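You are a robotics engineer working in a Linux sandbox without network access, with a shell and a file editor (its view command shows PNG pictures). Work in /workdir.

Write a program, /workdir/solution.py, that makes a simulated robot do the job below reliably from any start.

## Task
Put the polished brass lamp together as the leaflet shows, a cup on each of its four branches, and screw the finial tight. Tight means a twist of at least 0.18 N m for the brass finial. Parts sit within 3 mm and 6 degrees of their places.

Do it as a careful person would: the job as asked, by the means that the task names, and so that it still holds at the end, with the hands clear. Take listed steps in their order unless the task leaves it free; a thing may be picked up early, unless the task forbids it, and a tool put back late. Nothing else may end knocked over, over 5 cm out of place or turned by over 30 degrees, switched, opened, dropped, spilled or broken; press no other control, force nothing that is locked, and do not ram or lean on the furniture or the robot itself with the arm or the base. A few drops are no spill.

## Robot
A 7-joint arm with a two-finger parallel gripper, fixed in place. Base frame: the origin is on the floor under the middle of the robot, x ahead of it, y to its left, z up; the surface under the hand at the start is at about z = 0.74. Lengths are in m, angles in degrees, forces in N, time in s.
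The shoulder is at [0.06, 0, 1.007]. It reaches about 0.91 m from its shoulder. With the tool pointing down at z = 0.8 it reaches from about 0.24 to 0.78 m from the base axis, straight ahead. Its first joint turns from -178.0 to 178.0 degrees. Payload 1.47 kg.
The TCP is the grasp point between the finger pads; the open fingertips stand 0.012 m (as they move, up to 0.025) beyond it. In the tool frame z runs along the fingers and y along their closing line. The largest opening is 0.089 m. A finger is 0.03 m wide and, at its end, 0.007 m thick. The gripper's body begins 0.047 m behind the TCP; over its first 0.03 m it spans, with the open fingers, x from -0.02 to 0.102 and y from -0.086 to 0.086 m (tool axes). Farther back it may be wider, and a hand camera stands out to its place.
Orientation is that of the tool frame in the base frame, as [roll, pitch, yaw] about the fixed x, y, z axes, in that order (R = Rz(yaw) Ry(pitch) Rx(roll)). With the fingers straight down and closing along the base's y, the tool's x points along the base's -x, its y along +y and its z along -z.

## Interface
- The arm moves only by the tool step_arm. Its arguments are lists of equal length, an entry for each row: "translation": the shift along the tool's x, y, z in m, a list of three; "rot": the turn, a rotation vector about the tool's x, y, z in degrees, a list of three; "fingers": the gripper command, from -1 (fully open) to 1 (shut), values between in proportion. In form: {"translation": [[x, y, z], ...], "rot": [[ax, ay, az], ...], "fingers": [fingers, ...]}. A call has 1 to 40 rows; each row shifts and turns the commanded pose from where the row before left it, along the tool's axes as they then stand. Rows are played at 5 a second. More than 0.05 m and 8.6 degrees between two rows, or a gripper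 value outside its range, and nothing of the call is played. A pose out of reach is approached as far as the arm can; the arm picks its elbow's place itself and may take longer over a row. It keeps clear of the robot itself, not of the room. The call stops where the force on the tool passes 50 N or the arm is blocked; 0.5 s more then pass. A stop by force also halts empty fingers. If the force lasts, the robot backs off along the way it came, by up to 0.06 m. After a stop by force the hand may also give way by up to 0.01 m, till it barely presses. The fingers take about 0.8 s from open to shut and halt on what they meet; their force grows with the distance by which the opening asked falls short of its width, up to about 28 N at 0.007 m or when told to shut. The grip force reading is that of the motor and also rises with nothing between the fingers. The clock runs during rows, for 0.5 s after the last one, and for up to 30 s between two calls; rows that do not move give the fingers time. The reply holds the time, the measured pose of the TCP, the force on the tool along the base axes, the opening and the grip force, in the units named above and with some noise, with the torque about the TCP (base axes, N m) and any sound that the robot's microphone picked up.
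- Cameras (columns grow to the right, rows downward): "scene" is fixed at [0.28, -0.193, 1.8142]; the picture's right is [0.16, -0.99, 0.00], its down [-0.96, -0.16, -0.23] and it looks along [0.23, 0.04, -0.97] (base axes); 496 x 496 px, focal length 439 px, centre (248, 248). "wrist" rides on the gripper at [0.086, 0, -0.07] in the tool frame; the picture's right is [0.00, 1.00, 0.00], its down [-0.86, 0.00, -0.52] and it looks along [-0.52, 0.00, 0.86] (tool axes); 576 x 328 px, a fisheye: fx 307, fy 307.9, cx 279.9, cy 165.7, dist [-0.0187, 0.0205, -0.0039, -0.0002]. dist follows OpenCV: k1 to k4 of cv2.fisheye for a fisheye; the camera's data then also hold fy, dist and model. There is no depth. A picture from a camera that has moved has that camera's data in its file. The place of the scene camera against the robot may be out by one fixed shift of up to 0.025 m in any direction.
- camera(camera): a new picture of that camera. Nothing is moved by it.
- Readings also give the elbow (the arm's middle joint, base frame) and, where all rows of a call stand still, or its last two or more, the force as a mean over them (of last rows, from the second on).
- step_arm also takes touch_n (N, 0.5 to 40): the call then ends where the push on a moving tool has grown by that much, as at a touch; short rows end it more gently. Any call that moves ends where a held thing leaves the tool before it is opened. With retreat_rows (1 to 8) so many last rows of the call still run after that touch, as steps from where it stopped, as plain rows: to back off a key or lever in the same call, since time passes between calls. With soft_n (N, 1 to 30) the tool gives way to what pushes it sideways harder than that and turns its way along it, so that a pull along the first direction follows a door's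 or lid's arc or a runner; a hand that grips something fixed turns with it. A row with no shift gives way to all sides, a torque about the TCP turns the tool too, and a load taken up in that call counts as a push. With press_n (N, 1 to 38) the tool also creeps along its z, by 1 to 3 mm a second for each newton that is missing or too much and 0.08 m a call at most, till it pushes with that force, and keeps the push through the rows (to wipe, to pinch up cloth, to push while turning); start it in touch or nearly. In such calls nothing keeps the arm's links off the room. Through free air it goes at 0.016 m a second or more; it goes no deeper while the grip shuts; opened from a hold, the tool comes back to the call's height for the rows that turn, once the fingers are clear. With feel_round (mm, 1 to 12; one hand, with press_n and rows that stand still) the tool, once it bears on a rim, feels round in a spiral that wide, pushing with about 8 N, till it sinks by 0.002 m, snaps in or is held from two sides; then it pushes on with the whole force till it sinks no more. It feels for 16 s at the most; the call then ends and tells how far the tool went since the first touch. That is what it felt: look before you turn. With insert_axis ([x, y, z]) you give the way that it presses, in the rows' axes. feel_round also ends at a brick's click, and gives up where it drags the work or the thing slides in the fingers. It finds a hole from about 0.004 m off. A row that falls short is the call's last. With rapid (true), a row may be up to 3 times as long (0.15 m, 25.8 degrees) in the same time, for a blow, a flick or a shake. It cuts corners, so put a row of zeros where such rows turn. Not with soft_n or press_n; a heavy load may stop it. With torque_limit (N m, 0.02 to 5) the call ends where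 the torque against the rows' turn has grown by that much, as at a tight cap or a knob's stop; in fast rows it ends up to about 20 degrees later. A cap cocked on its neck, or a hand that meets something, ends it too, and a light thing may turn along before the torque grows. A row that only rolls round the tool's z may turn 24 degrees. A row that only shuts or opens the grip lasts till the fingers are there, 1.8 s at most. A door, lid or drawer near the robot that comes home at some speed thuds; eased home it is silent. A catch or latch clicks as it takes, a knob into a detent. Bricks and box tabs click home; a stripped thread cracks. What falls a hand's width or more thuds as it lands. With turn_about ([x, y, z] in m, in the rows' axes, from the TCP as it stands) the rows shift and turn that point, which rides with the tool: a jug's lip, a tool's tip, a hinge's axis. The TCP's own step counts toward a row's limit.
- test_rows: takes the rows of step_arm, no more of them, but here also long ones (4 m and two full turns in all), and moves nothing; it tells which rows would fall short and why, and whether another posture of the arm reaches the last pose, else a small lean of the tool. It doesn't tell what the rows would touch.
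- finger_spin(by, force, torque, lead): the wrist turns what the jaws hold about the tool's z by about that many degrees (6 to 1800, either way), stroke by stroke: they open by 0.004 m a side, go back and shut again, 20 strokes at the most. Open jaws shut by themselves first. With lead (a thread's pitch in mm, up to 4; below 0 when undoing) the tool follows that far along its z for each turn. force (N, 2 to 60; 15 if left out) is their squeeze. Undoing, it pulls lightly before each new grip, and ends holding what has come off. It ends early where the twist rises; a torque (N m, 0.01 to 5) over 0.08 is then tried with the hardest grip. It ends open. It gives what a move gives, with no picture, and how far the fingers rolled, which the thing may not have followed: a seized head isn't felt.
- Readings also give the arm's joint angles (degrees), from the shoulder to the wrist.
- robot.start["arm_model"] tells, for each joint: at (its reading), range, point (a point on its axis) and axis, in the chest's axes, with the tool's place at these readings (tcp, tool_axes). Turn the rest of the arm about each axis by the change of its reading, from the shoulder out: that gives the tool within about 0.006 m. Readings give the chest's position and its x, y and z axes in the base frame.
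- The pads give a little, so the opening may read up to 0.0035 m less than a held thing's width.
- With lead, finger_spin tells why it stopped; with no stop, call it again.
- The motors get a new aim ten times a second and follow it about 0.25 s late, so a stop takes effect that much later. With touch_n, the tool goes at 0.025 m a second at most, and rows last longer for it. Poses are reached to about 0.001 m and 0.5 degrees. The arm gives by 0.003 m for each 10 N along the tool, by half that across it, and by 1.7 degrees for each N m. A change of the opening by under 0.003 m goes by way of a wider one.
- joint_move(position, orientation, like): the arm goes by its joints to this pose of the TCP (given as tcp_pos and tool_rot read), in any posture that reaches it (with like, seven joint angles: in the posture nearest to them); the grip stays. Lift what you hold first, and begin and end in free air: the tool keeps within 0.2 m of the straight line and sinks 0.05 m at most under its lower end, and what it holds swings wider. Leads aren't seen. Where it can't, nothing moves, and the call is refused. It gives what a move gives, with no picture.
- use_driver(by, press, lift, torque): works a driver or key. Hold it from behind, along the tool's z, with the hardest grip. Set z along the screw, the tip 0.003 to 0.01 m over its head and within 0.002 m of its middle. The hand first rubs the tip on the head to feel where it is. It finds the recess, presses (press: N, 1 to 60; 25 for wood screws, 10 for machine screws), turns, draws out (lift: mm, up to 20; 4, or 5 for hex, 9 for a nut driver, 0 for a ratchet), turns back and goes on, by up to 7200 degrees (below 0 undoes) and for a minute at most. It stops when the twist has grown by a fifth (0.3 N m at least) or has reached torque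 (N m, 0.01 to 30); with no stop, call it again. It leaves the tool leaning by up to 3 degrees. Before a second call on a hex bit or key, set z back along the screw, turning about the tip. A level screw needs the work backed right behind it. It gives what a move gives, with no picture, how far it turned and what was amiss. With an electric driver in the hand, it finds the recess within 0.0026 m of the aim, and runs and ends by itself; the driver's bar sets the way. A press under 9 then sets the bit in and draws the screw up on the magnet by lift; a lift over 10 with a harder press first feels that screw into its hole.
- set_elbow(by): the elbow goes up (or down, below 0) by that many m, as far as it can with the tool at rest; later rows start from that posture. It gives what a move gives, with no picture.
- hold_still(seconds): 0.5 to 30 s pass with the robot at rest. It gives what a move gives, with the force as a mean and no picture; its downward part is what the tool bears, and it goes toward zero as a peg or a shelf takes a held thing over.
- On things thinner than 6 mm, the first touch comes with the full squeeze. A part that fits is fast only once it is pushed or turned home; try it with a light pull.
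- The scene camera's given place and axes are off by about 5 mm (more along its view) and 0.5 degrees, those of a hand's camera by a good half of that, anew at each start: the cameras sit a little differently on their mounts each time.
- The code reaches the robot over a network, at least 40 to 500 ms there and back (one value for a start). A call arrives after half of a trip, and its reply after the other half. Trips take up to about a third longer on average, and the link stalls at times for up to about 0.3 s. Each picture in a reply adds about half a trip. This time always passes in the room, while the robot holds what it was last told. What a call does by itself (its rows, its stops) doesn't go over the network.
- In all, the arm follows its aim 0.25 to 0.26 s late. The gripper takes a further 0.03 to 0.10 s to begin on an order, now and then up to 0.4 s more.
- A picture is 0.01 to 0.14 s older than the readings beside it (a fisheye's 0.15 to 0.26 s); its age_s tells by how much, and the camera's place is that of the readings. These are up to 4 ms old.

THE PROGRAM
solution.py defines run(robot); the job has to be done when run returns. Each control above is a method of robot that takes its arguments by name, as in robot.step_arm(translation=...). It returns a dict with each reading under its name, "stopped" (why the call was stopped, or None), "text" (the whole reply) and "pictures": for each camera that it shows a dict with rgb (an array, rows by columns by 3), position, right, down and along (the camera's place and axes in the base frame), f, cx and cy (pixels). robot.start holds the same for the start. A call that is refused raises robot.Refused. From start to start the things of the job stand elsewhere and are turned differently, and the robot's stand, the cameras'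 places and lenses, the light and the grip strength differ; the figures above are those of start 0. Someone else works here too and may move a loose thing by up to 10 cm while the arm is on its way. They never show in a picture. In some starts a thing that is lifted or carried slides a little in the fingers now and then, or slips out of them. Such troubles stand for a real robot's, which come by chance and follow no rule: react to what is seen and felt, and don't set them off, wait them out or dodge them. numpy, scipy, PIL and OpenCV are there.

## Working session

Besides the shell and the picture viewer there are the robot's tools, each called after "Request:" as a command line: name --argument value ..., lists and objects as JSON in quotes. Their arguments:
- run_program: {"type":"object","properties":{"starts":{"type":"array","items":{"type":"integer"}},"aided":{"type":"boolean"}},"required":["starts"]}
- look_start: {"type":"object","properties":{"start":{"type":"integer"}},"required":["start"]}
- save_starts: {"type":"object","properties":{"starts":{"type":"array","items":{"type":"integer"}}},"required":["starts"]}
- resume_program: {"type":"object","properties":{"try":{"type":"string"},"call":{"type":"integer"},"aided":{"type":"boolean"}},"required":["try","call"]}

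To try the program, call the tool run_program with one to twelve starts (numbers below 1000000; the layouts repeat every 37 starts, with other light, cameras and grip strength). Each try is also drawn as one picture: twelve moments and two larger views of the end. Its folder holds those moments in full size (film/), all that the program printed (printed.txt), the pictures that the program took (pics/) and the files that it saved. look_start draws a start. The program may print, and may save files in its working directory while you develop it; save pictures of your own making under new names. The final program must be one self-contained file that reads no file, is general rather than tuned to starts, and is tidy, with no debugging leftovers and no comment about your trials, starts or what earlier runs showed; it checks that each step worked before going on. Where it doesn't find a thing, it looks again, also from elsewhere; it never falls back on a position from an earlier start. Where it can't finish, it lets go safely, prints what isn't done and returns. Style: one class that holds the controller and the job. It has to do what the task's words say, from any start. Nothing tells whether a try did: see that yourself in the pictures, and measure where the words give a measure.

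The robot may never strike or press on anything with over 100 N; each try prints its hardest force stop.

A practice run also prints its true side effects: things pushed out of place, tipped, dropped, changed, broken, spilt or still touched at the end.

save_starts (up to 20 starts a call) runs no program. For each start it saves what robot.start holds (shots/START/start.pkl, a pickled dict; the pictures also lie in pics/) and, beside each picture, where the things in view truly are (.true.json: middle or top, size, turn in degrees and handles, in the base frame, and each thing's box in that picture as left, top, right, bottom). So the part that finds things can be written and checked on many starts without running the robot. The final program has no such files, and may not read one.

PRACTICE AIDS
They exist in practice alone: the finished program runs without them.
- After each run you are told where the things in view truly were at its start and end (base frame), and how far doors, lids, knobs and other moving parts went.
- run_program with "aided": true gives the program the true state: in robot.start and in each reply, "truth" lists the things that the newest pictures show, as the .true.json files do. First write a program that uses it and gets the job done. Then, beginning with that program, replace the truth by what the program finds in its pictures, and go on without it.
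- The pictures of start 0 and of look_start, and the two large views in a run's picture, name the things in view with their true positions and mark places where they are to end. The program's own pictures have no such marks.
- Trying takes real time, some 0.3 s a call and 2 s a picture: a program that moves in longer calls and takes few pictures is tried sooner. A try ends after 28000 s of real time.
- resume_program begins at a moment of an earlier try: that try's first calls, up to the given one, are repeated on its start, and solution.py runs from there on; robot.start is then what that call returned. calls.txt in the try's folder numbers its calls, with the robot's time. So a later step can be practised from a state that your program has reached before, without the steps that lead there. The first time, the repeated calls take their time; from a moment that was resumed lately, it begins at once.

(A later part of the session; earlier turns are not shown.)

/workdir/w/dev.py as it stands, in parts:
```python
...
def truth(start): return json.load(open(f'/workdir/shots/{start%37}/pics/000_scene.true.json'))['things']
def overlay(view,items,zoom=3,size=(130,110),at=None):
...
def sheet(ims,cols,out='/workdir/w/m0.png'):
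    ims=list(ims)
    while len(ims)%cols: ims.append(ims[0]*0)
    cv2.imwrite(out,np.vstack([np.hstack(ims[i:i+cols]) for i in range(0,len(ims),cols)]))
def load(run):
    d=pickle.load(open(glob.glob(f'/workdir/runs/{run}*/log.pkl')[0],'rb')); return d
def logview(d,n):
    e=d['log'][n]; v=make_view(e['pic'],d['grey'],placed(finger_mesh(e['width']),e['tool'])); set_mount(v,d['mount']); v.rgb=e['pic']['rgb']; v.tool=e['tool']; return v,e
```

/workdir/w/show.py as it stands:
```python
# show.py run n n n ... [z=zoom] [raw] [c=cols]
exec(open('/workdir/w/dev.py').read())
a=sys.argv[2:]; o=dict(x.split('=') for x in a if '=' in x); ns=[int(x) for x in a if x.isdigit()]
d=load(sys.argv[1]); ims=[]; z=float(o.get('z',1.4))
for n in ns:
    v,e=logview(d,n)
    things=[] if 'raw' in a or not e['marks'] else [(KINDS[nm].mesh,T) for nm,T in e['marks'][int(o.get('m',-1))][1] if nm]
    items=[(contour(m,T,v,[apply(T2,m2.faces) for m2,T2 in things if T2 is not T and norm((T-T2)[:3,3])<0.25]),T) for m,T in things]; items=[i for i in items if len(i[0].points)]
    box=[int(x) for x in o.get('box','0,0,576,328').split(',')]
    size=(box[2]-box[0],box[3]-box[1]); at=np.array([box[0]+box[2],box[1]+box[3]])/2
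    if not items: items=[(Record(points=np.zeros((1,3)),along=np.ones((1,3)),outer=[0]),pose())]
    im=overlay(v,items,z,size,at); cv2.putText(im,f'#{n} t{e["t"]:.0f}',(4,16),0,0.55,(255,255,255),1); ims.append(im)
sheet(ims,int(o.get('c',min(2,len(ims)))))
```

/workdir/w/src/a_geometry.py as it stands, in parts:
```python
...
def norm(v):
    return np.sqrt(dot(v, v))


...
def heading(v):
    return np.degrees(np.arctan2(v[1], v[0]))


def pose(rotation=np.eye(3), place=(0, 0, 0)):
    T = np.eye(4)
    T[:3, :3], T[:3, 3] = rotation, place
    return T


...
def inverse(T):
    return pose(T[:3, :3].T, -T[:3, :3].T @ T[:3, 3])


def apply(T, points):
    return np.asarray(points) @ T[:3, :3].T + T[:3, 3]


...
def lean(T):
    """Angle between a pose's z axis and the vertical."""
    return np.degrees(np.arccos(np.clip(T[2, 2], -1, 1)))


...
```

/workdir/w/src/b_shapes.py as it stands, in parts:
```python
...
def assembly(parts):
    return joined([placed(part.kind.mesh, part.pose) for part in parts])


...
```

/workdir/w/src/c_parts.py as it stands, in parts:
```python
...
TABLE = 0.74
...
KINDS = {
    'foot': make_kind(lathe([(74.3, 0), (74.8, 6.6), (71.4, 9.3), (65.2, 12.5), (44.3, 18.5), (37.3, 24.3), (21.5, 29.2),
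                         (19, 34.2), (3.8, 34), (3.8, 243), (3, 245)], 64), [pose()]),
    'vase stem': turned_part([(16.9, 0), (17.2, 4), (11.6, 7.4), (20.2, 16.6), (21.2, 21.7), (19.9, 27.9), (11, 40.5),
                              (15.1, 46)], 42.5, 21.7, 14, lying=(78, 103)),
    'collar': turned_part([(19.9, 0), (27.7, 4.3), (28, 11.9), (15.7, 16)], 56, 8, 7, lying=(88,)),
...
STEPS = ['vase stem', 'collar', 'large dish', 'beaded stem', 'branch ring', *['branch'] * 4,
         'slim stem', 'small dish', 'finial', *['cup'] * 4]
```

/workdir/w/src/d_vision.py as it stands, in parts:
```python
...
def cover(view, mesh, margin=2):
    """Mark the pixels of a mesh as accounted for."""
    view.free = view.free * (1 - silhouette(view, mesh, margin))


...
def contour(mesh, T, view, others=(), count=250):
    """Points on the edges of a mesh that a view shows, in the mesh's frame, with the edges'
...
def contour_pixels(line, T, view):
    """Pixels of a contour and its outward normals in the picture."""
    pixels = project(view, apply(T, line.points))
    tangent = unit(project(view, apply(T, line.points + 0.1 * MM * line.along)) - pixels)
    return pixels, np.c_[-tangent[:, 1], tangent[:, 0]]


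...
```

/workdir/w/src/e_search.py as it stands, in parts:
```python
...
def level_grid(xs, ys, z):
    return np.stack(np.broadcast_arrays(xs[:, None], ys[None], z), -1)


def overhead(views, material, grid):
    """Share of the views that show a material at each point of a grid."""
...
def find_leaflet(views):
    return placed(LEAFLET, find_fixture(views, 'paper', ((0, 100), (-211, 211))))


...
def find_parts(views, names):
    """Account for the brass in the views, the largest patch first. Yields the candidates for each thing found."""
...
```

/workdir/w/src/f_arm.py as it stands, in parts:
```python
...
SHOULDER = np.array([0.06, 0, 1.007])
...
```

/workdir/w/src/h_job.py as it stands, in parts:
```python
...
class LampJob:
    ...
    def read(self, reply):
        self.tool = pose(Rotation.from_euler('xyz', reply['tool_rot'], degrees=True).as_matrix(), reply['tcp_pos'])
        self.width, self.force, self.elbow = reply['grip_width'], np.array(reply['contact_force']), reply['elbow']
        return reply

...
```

```bash
cd /workdir; cat > w/tr.py <<'E'
# tr.py run name n n n : truth of the nearest thing of that name, in tool frame
exec(open('/workdir/w/dev.py').read())
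d=load(sys.argv[1])
for n in map(int,sys.argv[3:]):
    e=d['log'][n]; c=[t for t in e['truth'] or [] if sys.argv[2] in t['name']]
    if c: t=min(c,key=lambda t:norm(t['centre']-e['tool'][:3,3])); print(n,t['name'],t['centre'],'tilt',t['tilt'],'yaw',t['yaw'],'in tool',(apply(inverse(e['tool']),t['centre'])*1e3).round(1),'w',e['width'],'tool lean',round(180-lean(e['tool']),1))
E
export OMP_NUM_THREADS=1; python w/tr.py 018_start10 "lamp branch" 103 104 105 106 107 108 111 145 146 147 148; python w/tr.py 018_start2 "lamp branch" 67 68 69 70 71;  grep -n "#6[89] find_in\|#70 find_in" runs/018_start2/printed.txt | cut -c1-170; python w/show.py 018_start10 104 105 z=2.4 box=150,0,410,328 m=0; cp w/m0.png w/m1.png; python w/show.py 018_start10 104 105 z=2.4 box=150,0,410,328 raw; python -c "
import cv2,numpy as np; cv2.imwrite('/workdir/w/m0.png',np.hstack([cv2.imread('/workdir/w/m1.png')[:,624:],cv2.imread('/workdir/w/m0.png')]))"
```

```text
103 lamp branch [0.787, 0.217, 0.763] tilt 4 yaw 21.0 in tool [14.2  1.3 32.8] w 0.0187 tool lean 10.0
104 lamp branch [0.681, 0.186, 1.113] tilt 4 yaw 21.0 in tool [13.8  0.2 29. ] w 0.0066 tool lean 9.8
105 lamp branch [0.476, 0.576, 0.99] tilt 0 yaw 87.0 in tool [13.5 -0.7 30.5] w 0.0066 tool lean 14.5
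106 lamp branch [0.475, 0.575, 0.954] tilt 1 yaw 86.0 in tool [13.7  0.6 30.1] w 0.0066 tool lean 13.1
107 lamp branch [0.475, 0.576, 0.984] tilt 3 yaw 87.0 in tool [13.5 -0.5 30.6] w 0.0066 tool lean 12.8
108 lamp branch [0.476, 0.576, 0.954] tilt 3 yaw 85.0 in tool [14.2 -0.3 29.4] w 0.0066 tool lean 13.0
111 lamp branch [0.359, 0.301, 0.797] tilt 8 yaw 0.0 in tool [13.2 -0.7 30.5] w 0.0066 tool lean 8.8
145 lamp branch [0.16, 0.5, 0.763] tilt 4 yaw 29.0 in tool [14.4  0.8 33.3] w 0.0184 tool lean 9.7
146 lamp branch [0.161, 0.5, 1.114] tilt 4 yaw 29.0 in tool [14.8 -0.4 29.6] w 0.0066 tool lean 10.2
147 lamp branch [0.475, 0.576, 0.988] tilt 0 yaw 86.0 in tool [14.2  0.  30.5] w 0.0066 tool lean 14.6
148 lamp branch [0.475, 0.574, 0.953] tilt 1 yaw 87.0 in tool [14.3 -0.2 30.8] w 0.0066 tool lean 13.3
67 lamp branch [0.391, -0.454, 0.763] tilt 4 yaw -21.0 in tool [16.8  0.3 30.8] w 0.0192 tool lean 0.2
68 lamp branch [0.393, -0.457, 1.113] tilt 4 yaw -21.0 in tool [18.1 -0.  24.9] w 0.0069 tool lean 0.3
69 lamp branch [0.505, -0.285, 0.991] tilt 1 yaw -71.0 in tool [18.2  0.  25.9] w 0.0069 tool lean 4.1
70 lamp branch [0.505, -0.286, 0.953] tilt 2 yaw -71.0 in tool [18.3 -0.3 25.9] w 0.0069 tool lean 2.7
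71 lamp branch [0.504, -0.285, 0.991] tilt 2 yaw -71.0 in tool [17.8  0.2 25.5] w 0.0069 tool lean 2.8
205:    598.4 #68 find_in_hand [ 0.1  0.2 12.5] pitch 4.4 roll -0.5 w0.0069 q50>53 | true lamp branch d[-1.   0.1  0.1] tilt 4 
207:    606.4 #69 find_in_hand [-1.4  0.5 18.4] pitch 2.6 roll -0.0 w0.0069 q36>48 | true lamp branch d[-1.1  1.6 -4.4] tilt 1 
211:    613.1 #70 find_in_hand [-1.4  0.6 18.3] pitch 2.6 roll 0.3 w0.0069 q43>45 | true lamp branch d[-1.6  1.7 -4.3] tilt 2 
```

View /workdir/w/m0.png

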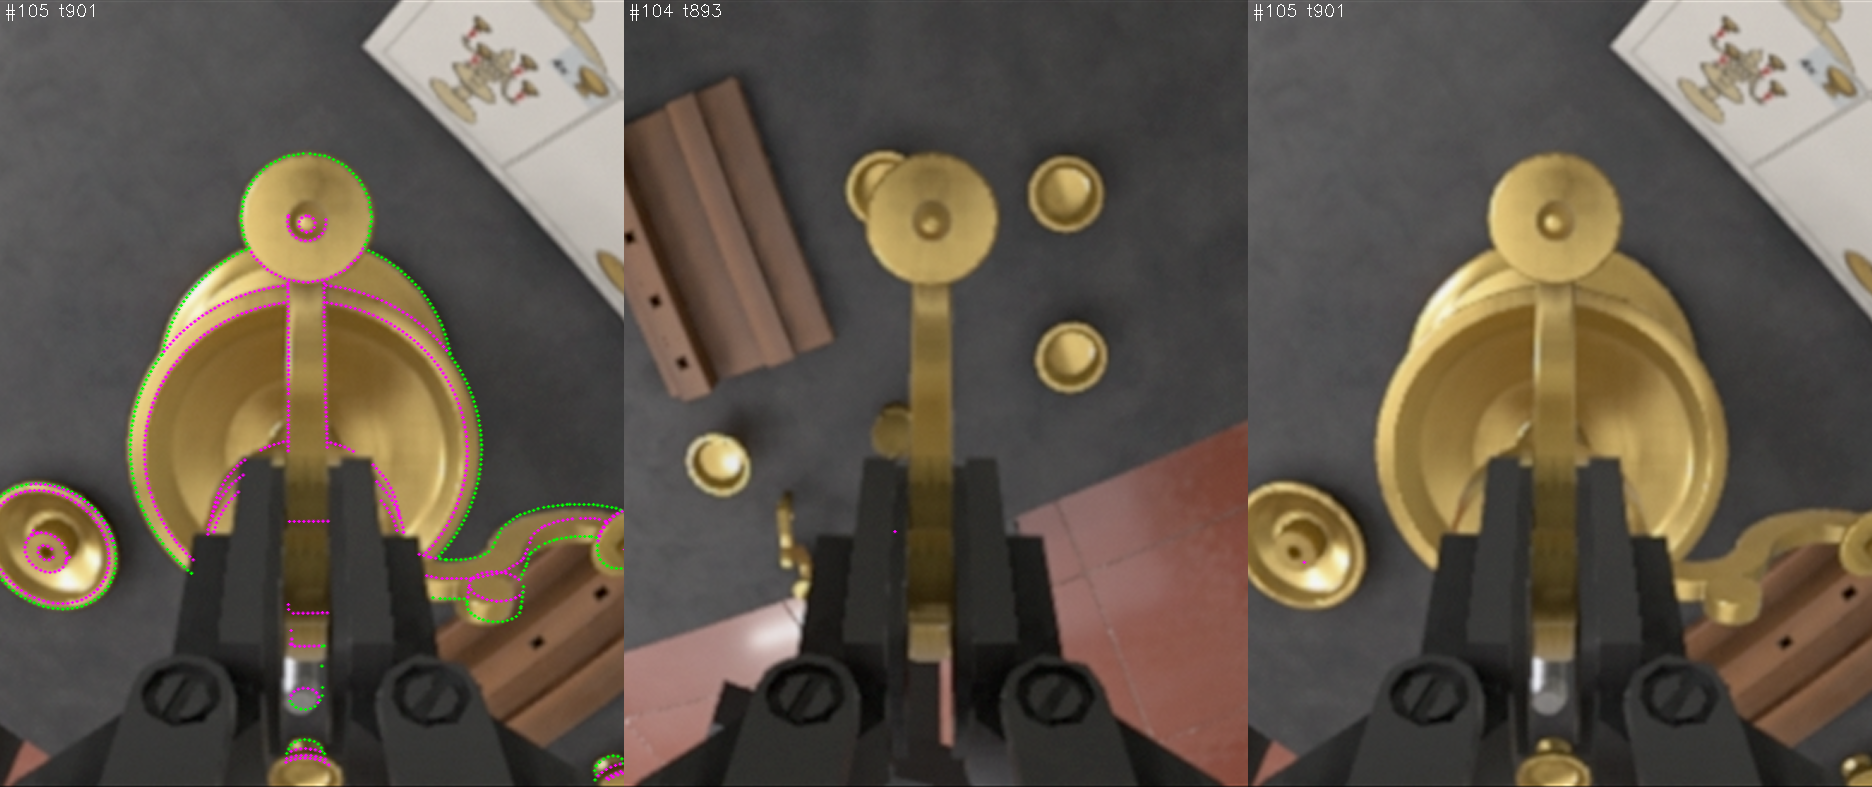

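```bash
cd /workdir; sed -n '170,240p' runs/018_start20/printed.txt | cut -c1-150 | grep -v "sight branch\|play\|PLACE\|PICK"; grep -n "calibrate" runs/018_*/printed.txt | cut -c1-170
```

```text
    554.7 #58 find_in_hand [-1.1  0.1 15.3] pitch 4.5 roll -0.7 w0.0064 q38>55 | true lamp branch d[-0.1  0.2 -1. ] tilt 4 
    562.9 #59 find_in_hand [-0.   0.4 14.6] pitch 5.3 roll -1.2 w0.0064 q28>45 | true lamp branch d[ 0.3 -0.8 -0.3] tilt 1 
    562.9 #59 track foot+6 [538.3 -80.1 740. ] ln0.0 hd-0 q0.51 len1757 | true lamp foot d[ 0.3 -1.1  0.5] tilt 0 
    562.9 #59 track branch ring+1 [538.4 -80.2 900. ] ln0.0 hd118 q0.46 len963 | true branch ring d[ 1.4 -0.2  0. ] tilt 0 
    570.1 #60 find_in_hand [ 0.2  0.6 14.6] pitch 5.3 roll -1.4 w0.0064 q43>43 | true lamp branch d[ 0.9 -0.4 -0.9] tilt 2 
    570.1 #60 track foot+6 [538.2 -80.  740. ] ln0.0 hd-0 q0.47 len1689 | true lamp foot d[ 0.2 -1.   0.5] tilt 0 
    570.1 #60 track branch ring+1 [538.4 -80.2 900. ] ln0.0 hd118 q0.40 len847 | true branch ring d[ 1.3 -0.2  0. ] tilt 0 
    598.9 #60 engage True depth 18.8 
    600.4 #60 lower above -1.0 F [-0.4 -0.3  0.6] 
    603.0 #61 track branch+0 [554.2 -71.3 918.3] ln2.9 hd29 q0.11 len723 | true lamp branch d[-3.9  3.3  0.2] tilt 7 
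    603.0 #61 seated branch False off [0. 0. 0.] 
    622.5 #65 track foot+7 [538.5 -79.5 740. ] ln0.0 hd-0 q0.34 len8389 | true lamp foot d[ 0.5 -0.5  0.5] tilt 0 
    622.5 #65 track branch ring+2 [539.1 -79.4 900. ] ln0.0 hd115 q0.27 len5214 | true branch ring d[ 1.1 -0.4 -1. ] tilt 5 
    622.5 #65 find_crown q[26] 
    622.5 #65 track branch+0 [547.5 -96.5 920. ] ln7.4 hd-66 q0.40 len1538 | true lamp branch d[ 0.5 -0.1 -0. ] tilt 8 
    622.5 #65 seated branch True off [ 0.6 -0.3 -0. ] 
    622.5 #65 track branch+0 [556.5 -71.6 919.8] ln6.6 hd25 q0.43 len1624 | true lamp branch d[ 0.1  0.2 -0.4] tilt 7 
    622.5 #65 seated branch True off [ 0.6 -0.  -0.2] 
    671.5 #68 find_in_hand [ 0.1  1.4 14.9] pitch 3.9 roll 0.1 w0.0068 q50>60 | true lamp branch d[1.1 1.1 0.4] tilt 4 
    677.0 #69 find_in_hand [ 0.1  0.9 14.9] pitch 3.9 roll 0.3 w0.0068 q53>53 | true lamp branch d[1.1 1.3 0.3] tilt 0 
    677.0 #69 track foot+7 [538.7 -79.8 740. ] ln0.0 hd-0 q0.45 len1758 | true lamp foot d[ 0.7 -0.8  0.5] tilt 0 
    677.0 #69 track branch ring+2 [539.7 -79.7 900. ] ln0.0 hd115 q0.39 len1009 | true branch ring d[ 1.7 -0.7 -1. ] tilt 5 
    684.6 #70 find_in_hand [-0.5  1.4 13.8] pitch 3.3 roll 0.6 w0.0068 q40>54 | true lamp branch d[0.3 1.5 0.5] tilt 0 
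    684.6 #70 track foot+7 [538.8 -79.9 740. ] ln0.0 hd-0 q0.42 len1656 | true lamp foot d[ 0.8 -0.9  0.5] tilt 0 
    684.6 #70 track branch ring+2 [540.4 -80.  900. ] ln0.0 hd115 q0.35 len763 | true branch ring d[ 2.4 -1.  -1. ] tilt 5 
    703.9 #70 engage True depth 17.3 
    705.3 #70 lower above 0.8 F [-0.5  0.2  0.5] 
    708.1 #71 track branch+0 [532.  -62.1 919.2] ln0.7 hd114 q0.29 len592 | true lamp branch d[ 2.2 -1.6  0.7] tilt 3 
    708.1 #71 seated branch True off [-0.6  1.1 -0.8] 
    731.2 #74 find_in_hand [ 0.   0.3 13.5] pitch -15.8 roll -0.2 w0.0067 q45>48 | true lamp branch d[0.4 1.6 1.7] tilt 4 
    745.1 #75 find_in_hand [-1.   0.4 13.8] pitch -15.6 roll -0.4 w0.0067 q31>48 | true lamp branch d[-0.5  0.8  1.2] tilt 0 
    745.1 #75 track foot+8 [538.2 -79.3 740. ] ln0.0 hd-0 q0.35 len2417 | true lamp foot d[ 0.2 -0.3  0.5] tilt 0 
    745.1 #75 track branch ring+3 [539.4 -78.7 900. ] ln0.0 hd115 q0.33 len1638 | true branch ring d[ 2.4 -0.7  0. ] tilt 0 
    753.5 #76 find_in_hand [-1.1  0.5 13.7] pitch -15.7 roll -0.5 w0.0067 q47>49 | true lamp branch d[-0.9  0.7  0.4] tilt 0 
    753.5 #76 track foot+8 [538.4 -79.  740. ] ln0.0 hd-0 q0.35 len2733 | true lamp foot d[ 0.4 -0.   0.5] tilt 0 
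    753.5 #76 track branch ring+3 [539.9 -77.8 900. ] ln0.0 hd116 q0.29 len1599 | true branch ring d[2.9 0.2 0. ] tilt 0 
    773.1 #76 engage True depth 16.6 
    774.5 #76 lower above 1.5 F [-0.4  0.1  1.6] 
    777.2 #77 track branch+0 [523.  -85.6 920.4] ln5.3 hd-153 q0.06 len674 | true lamp branch d[ 3.1 -1.7 -0.7] tilt 3 
    777.2 #77 seated branch False off [0. 0. 0.] 
    794.5 #81 track foot+9 [538.4 -79.3 740. ] ln0.0 hd-0 q0.30 len11259 | true lamp foot d[ 0.4 -0.3  0.5] tilt 0 
runs/018_start10/printed.txt:4:     59.5 #15 calibrate [-0.2153  3.527  -0.0465] [-0.0419  0.4987 -0.1939] 0.0038 foot [471.8 515.4 740. ] ln0.0 hd-0 
runs/018_start2/printed.txt:4:     58.4 #15 calibrate [-0.7707 -0.2319 -2.9   ] [-0.0702 -0.1945 -0.2101] 0.0033 foot [ 486.2 -226.9  740. ] ln0.0 hd0 
runs/018_start20/printed.txt:4:     65.6 #15 calibrate [ 3.8741  3.006  -0.0083] [ 0.0206 -0.2503 -0.3842] 0.0040 foot [538.2 -79.1 740. ] ln0.0 hd-0 
runs/018_start27/printed.txt:4:     65.8 #15 calibrate [0.5156 5.1597 3.1266] [-0.0041  0.0762 -0.3241] 0.0015 foot [496.9 386.4 740. ] ln0.0 hd0 
runs/018_start3/printed.txt:4:     58.9 #15 calibrate [ 2.196  -1.8768 -2.4989] [-0.1862 -0.0063  0.2239] 0.0011 foot [529.7   0.3 740. ] ln0.0 hd-0 
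runs/018_start31/printed.txt:4:     60.4 #15 calibrate [-3.5278  1.2458  5.2838] [-0.2578  0.1623  0.089 ] 0.0018 foot [551.5 -28.  740. ] ln0.0 hd0 
```

```bash
cd /workdir; export OMP_NUM_THREADS=1; sed -n '6,16p' runs/018_start10/printed.txt | cut -c1-170 | grep -v track; sed -n '110,140p' runs/018_start27/printed.txt | grep "survey\|Trouble" | cut -c1-330; grep -m2 "survey" runs/018_start27/printed.txt | cut -c1-420; grep -m1 "sight finial" runs/018_start2/printed.txt; python w/show.py 018_start20 70 76 z=1.6 
```

```text
==   59.5 PICK vase stem [721.9 110.8 740. ] ln0.0 hd-0 grip 42 pitch -10 cost 1.70 [  9.36   0.67  -0.24   9.95   0.98 -84.36]
    102.9 #16 sight vase stem [720.6 112.5 740. ] ln0.0 hd-0 q[8] | true slim stem d[ 502.6 -269.5    8. ] tilt 0 EXC
Trouble: the vase stem is not where it was seen
    144.2 #28 survey large dish 268,572 0 q61; small dish 323,431 0 q73; branch ring 333,703 0 q48; branch 751,341 91 q47; collar 150,647 0 q62; branch 527,397 91 q50; va
==  144.2 PICK vase stem [721.4 111.4 740. ] ln0.0 hd-0 grip 42 pitch -10 cost 1.70 [ 9.7   0.67 -0.24 -9.86  1.68 80.3 ]
    185.7 #29 sight vase stem [721.1 109.  740. ] ln0.0 hd-0 q[7] | true slim stem d[ 503.1 -273.     8. ] tilt 0 EXC
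Trouble: the vase stem is not where it was seen
Trouble: no branch ring is to be seen
    514.2 #59 survey small dish 357,187 0 q59; branch 664,91 97 q49; branch 656,291 96 q51; cup 751,121 0 q51; cup 718,-11 0 q49; branch 764,239 4 q39; cup 486,84 0 q62; cup 589,8 0 q61; branch 460,200 4 q53; finial 233,372 0 q40; slim stem 309,528 0 q67 
Trouble: no branch ring is to be seen
     65.8 #15 survey large dish 242,698 0 q68; small dish 357,186 0 q59; collar 158,343 0 q57; branch 664,91 96 q49; branch 656,291 96 q51; cup 751,121 0 q52; cup 719,-11 0 q49; branch 764,239 4 q42; cup 486,84 0 q61; cup 589,8 0 q58; vase stem 217,496 0 q48; branch 420,292 4 q44; beaded stem 284,309 0 q50; finial 233,372 0 q43; slim stem 309,527 0 q66 
    514.2 #59 survey small dish 357,187 0 q59; branch 664,91 97 q49; branch 656,291 96 q51; cup 751,121 0 q51; cup 718,-11 0 q49; branch 764,239 4 q39; cup 486,84 0 q62; cup 589,8 0 q61; branch 460,200 4 q53; finial 233,372 0 q40; slim stem 309,528 0 q67 
    976.0 #116 sight finial [ 446.6 -670.3  740. ] ln0.0 hd0 q[23] | true oil cup d[-42.4 -97.3  16. ] tilt 0 EXC
```

View /workdir/w/m0.png

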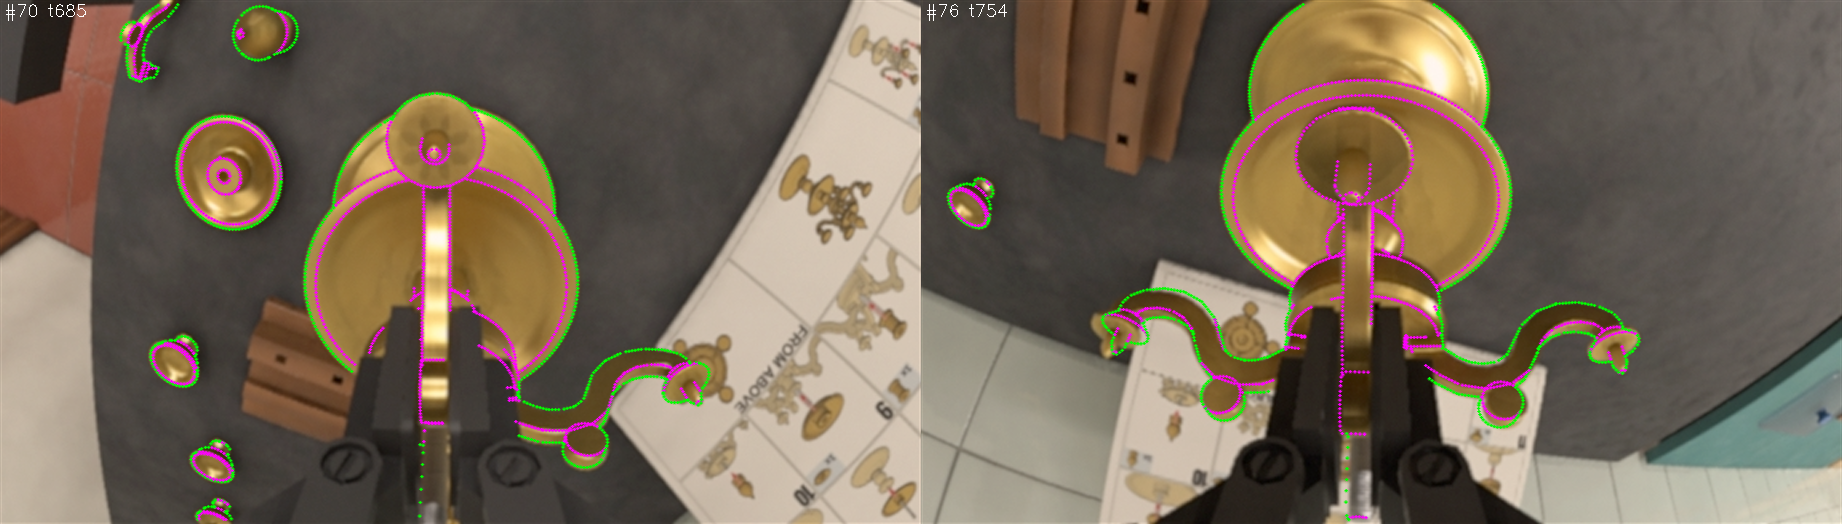

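```bash
cd /workdir; cat > w/sv.py <<'E'
# sv.py run first count [names...]: replay a survey
exec(open('/workdir/w/dev.py').read())
d=load(sys.argv[1]); a,n=int(sys.argv[2]),int(sys.argv[3]); views=[logview(d,i)[0] for i in range(a,a+n)]
last=next(e for e in d['log'][a+n-1:] if any(m[0]=='survey' for m in e['marks'])); things=[m for m in last['marks'] if m[0]=='survey'][0][1]
foot=things[0][1]; lamp=[Record(kind=KINDS[nm],pose=T) for nm,T in things if nm and norm((T-foot)[:2,3])<0.11 and (nm=='foot' or T[2,3]>0.77)]
leaflet=find_leaflet(views)
for v in views: cover(v,leaflet,4); cover(v,assembly(lamp),3)
xs, ys = np.arange(-0.1, 1.05, 0.003), np.arange(-0.85, 0.9, 0.003)
g=level_grid(xs,ys,TABLE+0.008); im=overhead(views,'brass',g); fr=overhead(views,'light',g)
cv2.imwrite('w/m0.png',cv2.resize(np.dstack([fr*90,fr*60+im*180,fr*60+im*180]).clip(0,255).astype(np.uint8)[::-1,::-1],None,fx=2,fy=2))
t0=time.time()
for f in find_parts(views,sorted(set(STEPS))):
    b=max(f.values(),key=lambda x:x.evidence); print((apply(b.pose,b.kind.middle)*1e3).round(),' | '.join(f'{k} q{x.quality:.2f} e{x.evidence:.0f} c{x.cover:.0f} ln{lean(x.pose):.0f}' for k,x in f.items()))
print(time.time()-t0)
E
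export OMP_NUM_THREADS=1; python w/sv.py 018_start10 0 12
```

```text
[268. 572. 753.] large dish q0.60 e628 c2574 ln0
[323. 431. 750.] small dish q0.73 e661 c1223 ln0
[333. 703. 750.] branch ring q0.49 e215 c731 ln0 | collar q0.46 e115 c684 ln0 | vase stem q0.27 e28 c576 ln78
[751. 341. 748.] branch q0.46 e221 c387 ln91
[150. 647. 748.] collar q0.61 e183 c385 ln0 | branch ring q0.31 e92 c328 ln0 | cup q0.22 e10 c282 ln0
[527. 397. 748.] branch q0.51 e297 c353 ln91
[719. 111. 754.] cup q0.51 e171 c439 ln0 | vase stem q0.33 e75 c378 ln0 | beaded stem q0.26 e27 c339 ln0 | finial q0.26 e20 c326 ln0
[681. 216. 754.] cup q0.51 e176 c430 ln0 | vase stem q0.28 e38 c381 ln180 | beaded stem q0.29 e41 c333 ln0 | finial q0.31 e34 c325 ln0
[622.  64. 754.] cup q0.59 e228 c431 ln0 | vase stem q0.32 e68 c367 ln0 | beaded stem q0.31 e45 c305 ln180
[460. 264. 755.] cup q0.65 e271 c421 ln0 | vase stem q0.33 e79 c371 ln0
[ 87. 601. 755.] cup q0.20 e0 c154 ln180
[787. 218. 764.] branch q0.36 e131 c246 ln4
[403. 189. 764.] branch q0.43 e213 c156 ln4
[125. 508. 759.] slim stem q0.50 e95 c136 ln180 | beaded stem q0.44 e130 c127 ln0 | finial q0.26 e18 c126 ln0
[528. 153. 770.] finial q0.33 e45 c103 ln0
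[218. 382. 755.] slim stem q0.72 e184 c156 ln0
19.236527919769287
```

View /workdir/w/m0.png

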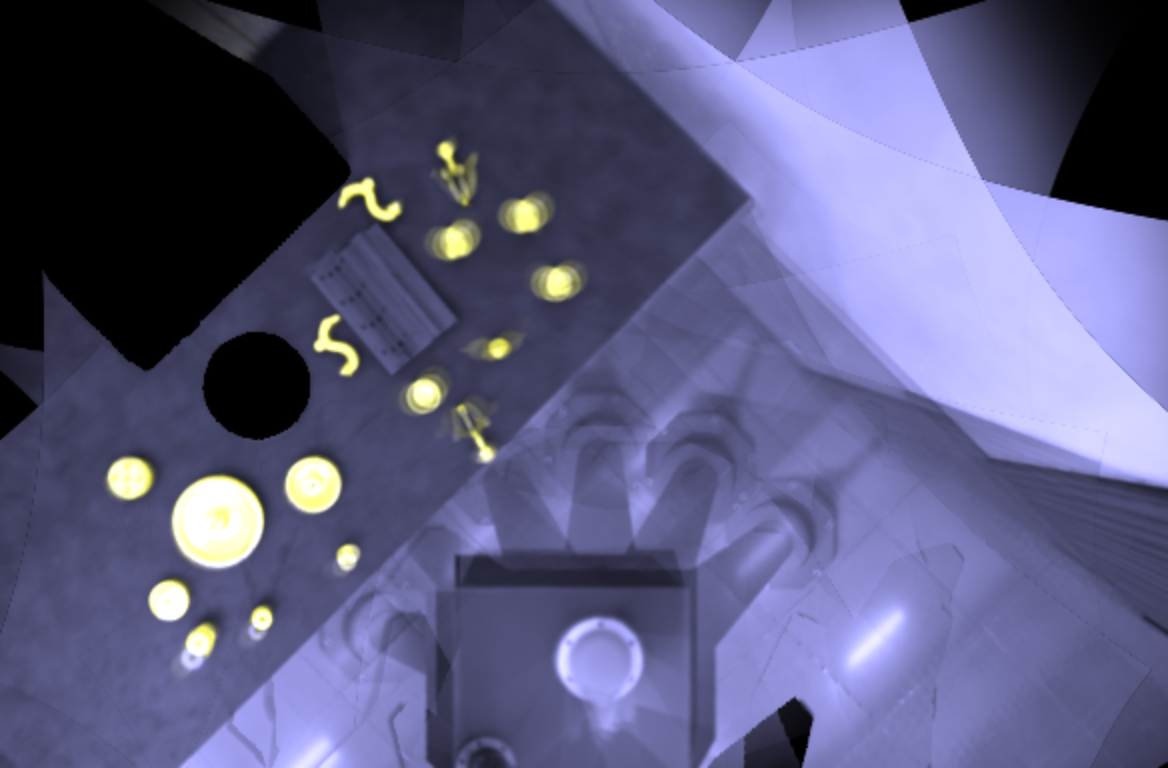

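```bash
cd /workdir; cat > w/lay.py <<'E'
exec(open('/workdir/w/dev.py').read())
out=[]
for s in range(37):
    th=truth(s); foot=[t for t in th if 'foot' in t['name']][0]; a0=heading(foot['centre']-SHOULDER)
    az=np.array([heading(t['centre']-SHOULDER) for t in th]); r=np.array([norm((t['centre']-SHOULDER)[:2]) for t in th])
    out.append(f"{s}: {a0:.0f} r{norm((foot['centre']-SHOULDER)[:2]):.2f} [{(az-a0).min():.0f}@{r[az.argmin()]:.2f},{(az-a0).max():.0f}@{r[az.argmax()]:.2f}]")
print('; '.join(out))
E
export OMP_NUM_THREADS=1; python w/lay.py; cat > w/fin.py <<'E'
exec(open('/workdir/w/dev.py').read())
ims=[]
for run,n in [('018_start2',116),('018_start10',400),('018_start10',401),('018_start3',331),('018_start3',332)]:
    d=load(run); v,e=logview(d,n); T=[T for nm,T in e['marks'][0][1] if nm=='finial'][0]; m=KINDS['finial'].mesh; l=contour(m,T,v)
    px=contour_pixels(l,T,v)[0]; s=np.ptp(px,axis=0).max()*1.25; c=(px.min(0)+px.max(0))/2
    a=overlay(v,[(l,T)],360/s,(s+.01,s+.01),c); l0=Record(points=np.zeros((1,3))+9,along=np.ones((1,3)),outer=[0]); b=overlay(v,[(l0,pose())],360/s,(s+.01,s+.01),c); ims.append(np.vstack([a[:360,:360],b[:360,:360]]))
sheet(ims,5)
E
python w/fin.py
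```

```text
0: -13 r0.52 [-45@0.58,54@0.37]; 1: -8 r0.40 [-47@0.37,66@0.38]; 2: -28 r0.48 [-35@0.49,57@0.35]; 3: 0 r0.47 [-44@0.50,54@0.58]; 4: 26 r0.58 [-37@0.59,49@0.44]; 5: -2 r0.54 [-48@0.45,47@0.54]; 6: -6 r0.45 [-46@0.54,41@0.44]; 7: 34 r0.53 [-38@0.49,45@0.50]; 8: 2 r0.55 [-44@0.49,52@0.63]; 9: -3 r0.40 [-58@0.57,51@0.43]; 10: 51 r0.66 [-45@0.57,36@0.60]; 11: -26 r0.36 [-36@0.54,63@0.42]; 12: -10 r0.53 [-46@0.54,48@0.51]; 13: -0 r0.42 [-61@0.42,56@0.45]; 14: -10 r0.48 [-45@0.67,58@0.45]; 15: -21 r0.51 [-38@0.66,48@0.47]; 16: -4 r0.49 [-53@0.48,57@0.53]; 17: 11 r0.46 [-64@0.50,55@0.58]; 18: 43 r0.58 [-48@0.56,48@0.49]; 19: 1 r0.47 [-57@0.53,54@0.57]; 20: -9 r0.48 [-44@0.65,65@0.51]; 21: -10 r0.39 [-54@0.58,32@0.56]; 22: -13 r0.49 [-49@0.64,52@0.43]; 23: 1 r0.50 [-45@0.53,45@0.62]; 24: 39 r0.50 [-47@0.56,46@0.64]; 25: 8 r0.52 [-54@0.43,42@0.48]; 26: 27 r0.56 [-54@0.32,32@0.54]; 27: 41 r0.58 [-42@0.66,45@0.60]; 28: -3 r0.51 [-53@0.64,57@0.43]; 29: -1 r0.53 [-61@0.53,51@0.52]; 30: -10 r0.48 [-61@0.68,50@0.31]; 31: -3 r0.49 [-53@0.49,51@0.54]; 32: 42 r0.54 [-40@0.56,46@0.46]; 33: 4 r0.46 [-55@0.42,51@0.53]; 34: 35 r0.51 [-65@0.28,33@0.60]; 35: -7 r0.46 [-55@0.55,65@0.40]; 36: -18 r0.48 [-44@0.64,46@0.45]Traceback (most recent call last):
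  File "/workdir/w/fin.py", line 4, in <module>
    d=load(run); v,e=logview(d,n); T=[T for nm,T in e['marks'][0][1] if nm=='finial'][0]; m=KINDS['finial'].mesh; l=contour(m,T,v)
                     ~~~~~~~^^^^^
  File "<string>", line 37, in logview
IndexError: list index out of range
```

View /workdir/w/m0.png

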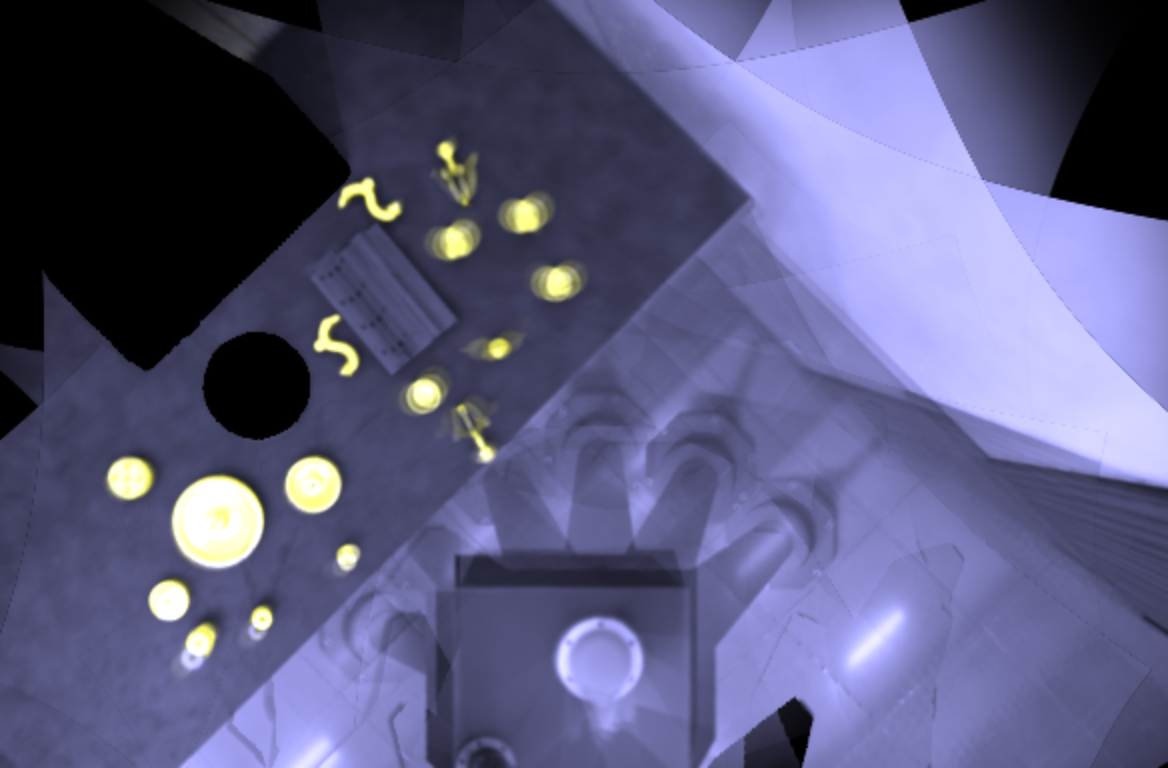

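```bash
cd /workdir/w; wc -l src/*.py; cat build.sh; cat dev.py; cat debug.py
```

```text
   85 src/a_geometry.py
   57 src/b_shapes.py
   81 src/c_parts.py
  227 src/d_vision.py
  174 src/e_search.py
  130 src/f_arm.py
  209 src/g_plan.py
  497 src/h_job.py
 1460 total
#!/bin/bash
cd /workdir; cat w/src/[a-h]_*.py > solution.py; [ "$1" = final ] || cat w/debug.py >> solution.py; python -c "import ast;ast.parse(open('solution.py').read())" && wc -l solution.py
import pickle,glob,sys,os,json
for f in sorted(glob.glob('/workdir/w/src/[a-g]_*.py')): exec(compile(open(f).read(),f,'exec'))
from PIL import Image
np.set_printoptions(precision=4,suppress=True,linewidth=170)
CAM=pose(np.array([[0,1,0],[-0.856,0,-0.517],[-0.517,0,0.856]]).T,[0.0863,0,-0.0703])
def picture(f):
    p=json.load(open(f[:-4]+'.json')); p['rgb']=np.array(Image.open(f).convert('RGB')); p['file']=f; return p
def pictures(run): return [picture(f) for f in sorted(glob.glob(f'/workdir/runs/{run}/pics/*_wrist.png'))]
def views_of(pics,width=0.0886,grey=None):
    grey=table_colour(pics) if grey is None else grey; out=[]
    for p in pics:
        tool=pose(np.transpose([p['right'],p['down'],p['along']]),p['position'])@inverse(CAM)
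        v=make_view(p,grey,placed(finger_mesh(width),tool)); v.rgb=p['rgb']; v.tool=tool; v.file=p['file']; out.append(v)
    return out
def truth(start): return json.load(open(f'/workdir/shots/{start%37}/pics/000_scene.true.json'))['things']
def overlay(view,items,zoom=3,size=(130,110),at=None):
    im=np.ascontiguousarray(view.rgb[...,::-1]); im=(255*(im/255.)**0.8).astype(np.uint8)
    px=[contour_pixels(l,T,view)[0] for l,T in items]
    c=np.concatenate(px); c=(c.min(0)+c.max(0))/2 if at is None else at
    o=c-np.array(size)/2
    M=np.array([[zoom,0,-o[0]*zoom],[0,zoom,-o[1]*zoom]],float)
    im=cv2.warpAffine(im,M,(int(size[0]*zoom),int(size[1]*zoom)),flags=cv2.INTER_CUBIC)
    for (l,T),p in zip(items,px):
        for q,k in zip((p-o)*zoom,l.outer): cv2.circle(im,(int(q[0]*8),int(q[1]*8)),8,(0,255,0) if k else (255,0,255),-1,cv2.LINE_AA,3)
    return im
def whole(view,things,zoom=1.0):
    items=[(contour(m,T,view),T) for m,T in things]; items=[i for i in items if len(i[0].points)]
    if not items: return cv2.resize(np.ascontiguousarray(view.rgb[...,::-1]),None,fx=zoom,fy=zoom)
    return overlay(view,items,zoom,(576,328),np.array([288,164]))
def sheet(ims,cols,out='/workdir/w/m0.png'):
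    ims=list(ims)
    while len(ims)%cols: ims.append(ims[0]*0)
    cv2.imwrite(out,np.vstack([np.hstack(ims[i:i+cols]) for i in range(0,len(ims),cols)]))
def load(run):
    d=pickle.load(open(glob.glob(f'/workdir/runs/{run}*/log.pkl')[0],'rb')); return d
def logview(d,n):
    e=d['log'][n]; v=make_view(e['pic'],d['grey'],placed(finger_mesh(e['width']),e['tool'])); set_mount(v,d['mount']); v.rgb=e['pic']['rgb']; v.tool=e['tool']; return v,e


# ---- development hooks
import os, pickle
np.set_printoptions(precision=4, suppress=True, linewidth=200)
LOG = []
def _t(job): return f'{job.t:6.1f}'
def _pp(T): return f'{(T[:3,3]*1e3).round(1)} ln{lean(T):.1f} hd{heading(T[:,0]):.0f}'
_read = LampJob.read
def read(self, reply):
    self.t = reply['t']; self.last = reply
    if reply.get('heard'): print('      heard', reply['heard'], reply['t'])
    return _read(self, reply)
LampJob.read = read
_play = LampJob.play
def play(self, steps, **o):
    s = _play(self, steps, **o)
    if o or s or norm(self.force[:2]) > 2.5: print('     ', _t(self), 'play', len(steps), ' '.join(f'{k}={v:.1f}' for k, v in o.items() if k != 'insert_axis'), (self.tool[:3, 3] * 1e3).round(1), 'F', self.force, 'T', self.last['wrist_torque'], 'w', self.width, s[11:48])
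    return s
LampJob.play = play
_picture = LampJob.picture
def picture(self):
    time.sleep(0.3)
    r = self.robot.camera(camera='wrist'); self.truth = r.get('truth'); self.npic = getattr(self, 'npic', -1) + 1
    self.note = dict(n=self.npic, t=self.t, tool=self.tool, width=self.width, pic=r['pictures']['wrist'], truth=self.truth, marks=[]); LOG.append(self.note)
    return r['pictures']['wrist'], placed(finger_mesh(self.width), self.tool)
LampJob.picture = picture
def _truth(self, part):
    if not getattr(self, 'truth', None): return ''
    c = apply(part.pose, part.kind.middle); t = min(self.truth, key=lambda t: norm(t['centre'] - c) + (part.name.split()[-1] not in t['name']))
    return f"| true {t['name']} d{((c - t['centre']) * 1e3).round(1)} tilt {t['tilt']}"
_agreement = agreement
def agreement(*a, **k):
    global LASTQ
    LASTQ = _agreement(*a, **k); ALLQ.append(int(100 * LASTQ[0])); return LASTQ
ALLQ = []
def hook(name, say):
    f = getattr(LampJob, name)
    def g(self, *a, **k):
        del ALLQ[:]; before = [p.pose for p in self.lamp]; r = 'EXC'; c0 = time.process_time()
        try:
            r = f(self, *a, **k); return r
        finally:
            try:
                if hasattr(self, 'note'): self.note['marks'].append((name, [(p.name, p.pose) for p in self.lamp + self.loose + ([self.held] if self.held else [])]))
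                print('  ', _t(self), f'#{getattr(self, "npic", -1)}', name, say(self, r, *a), 'EXC' if isinstance(r, str) else '')
            except Exception as e: print('hook', name, repr(e))
    setattr(LampJob, name, g)
hook('sight', lambda s, r, p, *a: f'{p.name} {_pp(p.pose)} q{ALLQ} {_truth(s, p)}')
hook('find_in_hand', lambda s, r, *a: f'{(apply(s.held.hold.pose, s.held.hold.grip.contact)*1e3).round(1)} pitch {pitch(s.held.hold):.1f} roll {np.degrees(s.held.hold.pose[1,2]):.1f} w{s.width} q{ALLQ[0]}>{max(ALLQ)} {_truth(s, s.held)}')
hook('track', lambda s, r, parts, *a: f'{parts[0].name}+{len(parts)-1} {_pp(parts[0].pose)} q{r[0]:.2f} len{r[1]:.0f} {_truth(s, parts[0])}')
hook('seated', lambda s, r, p, *a: f'{p.name} {r} off {((p.pose-p.goal.base.pose@p.goal.offset)[:3,3]*1e3).round(1)}')
hook('calibrate', lambda s, r, *a: f'{s.mount[:3]*1e3} {np.degrees(s.mount[3:6])} {s.mount[6]:.4f} foot {_pp(s.lamp[0].pose)}')
hook('find_crown', lambda s, r, *a: f'q{ALLQ[::3]}' if len(ALLQ) < 40 else '')
hook('survey', lambda s, r, *a: '; '.join(f"{p.name} {apply(p.pose,p.kind.middle)[0]*1e3:.0f},{apply(p.pose,p.kind.middle)[1]*1e3:.0f} {lean(p.pose):.0f} q{getattr(p,'quality',0)*100:.0f}" for p in s.loose))
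hook('engage', lambda s, r, g: f'{r} depth {(g.travel - s.height_over(g))*1e3:.1f}')
hook('lower', lambda s, r, g, *a: f'above {s.height_over(g)*1e3:.1f} F {s.force}')
hook('pivot', lambda s, r, *a: f'w {s.width} F {s.force}')
_climb = LampJob.climb
def climb(self):
    _climb(self); sag = postures(self.arm, [self.tool])[2][0, 0, 2] - self.elbow[2]
    if sag > 0.015: print('      sag', round(sag, 3), np.round(self.last['joint angles']))
LampJob.climb = climb
_pick = LampJob.pick
def pick(self, part, grasp):
    print('==', _t(self), 'PICK', part.name, _pp(part.pose), f'grip {grasp.hold.grip.width*1e3:.0f} pitch {pitch(grasp.hold):.0f} cost {grasp.cost:.2f}', polar(grasp.tool).round(2))
    return _pick(self, part, grasp)
LampJob.pick = pick
_place = LampJob.place
def place(self, pl):
    print('  ', _t(self), 'PLACE', 'lamp' if pl.goal.travel else 'table', _pp(pl.goal.base.pose @ pl.goal.offset), getattr(pl, 'pitch', ''), f'cost {getattr(pl, "cost", -1):.2f}', polar(pl.way_in[-1]).round(2))
    return _place(self, pl)
LampJob.place = place
def run(robot):
    job = LampJob(robot)
    try: job.run()
    finally:
        pickle.dump(dict(log=LOG, mount=job.mount, grey=job.grey), open('log.pkl', 'wb'))
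        print('time', job.t, 'cpu', round(time.process_time()), '\n' + '.\n' * 30)
```

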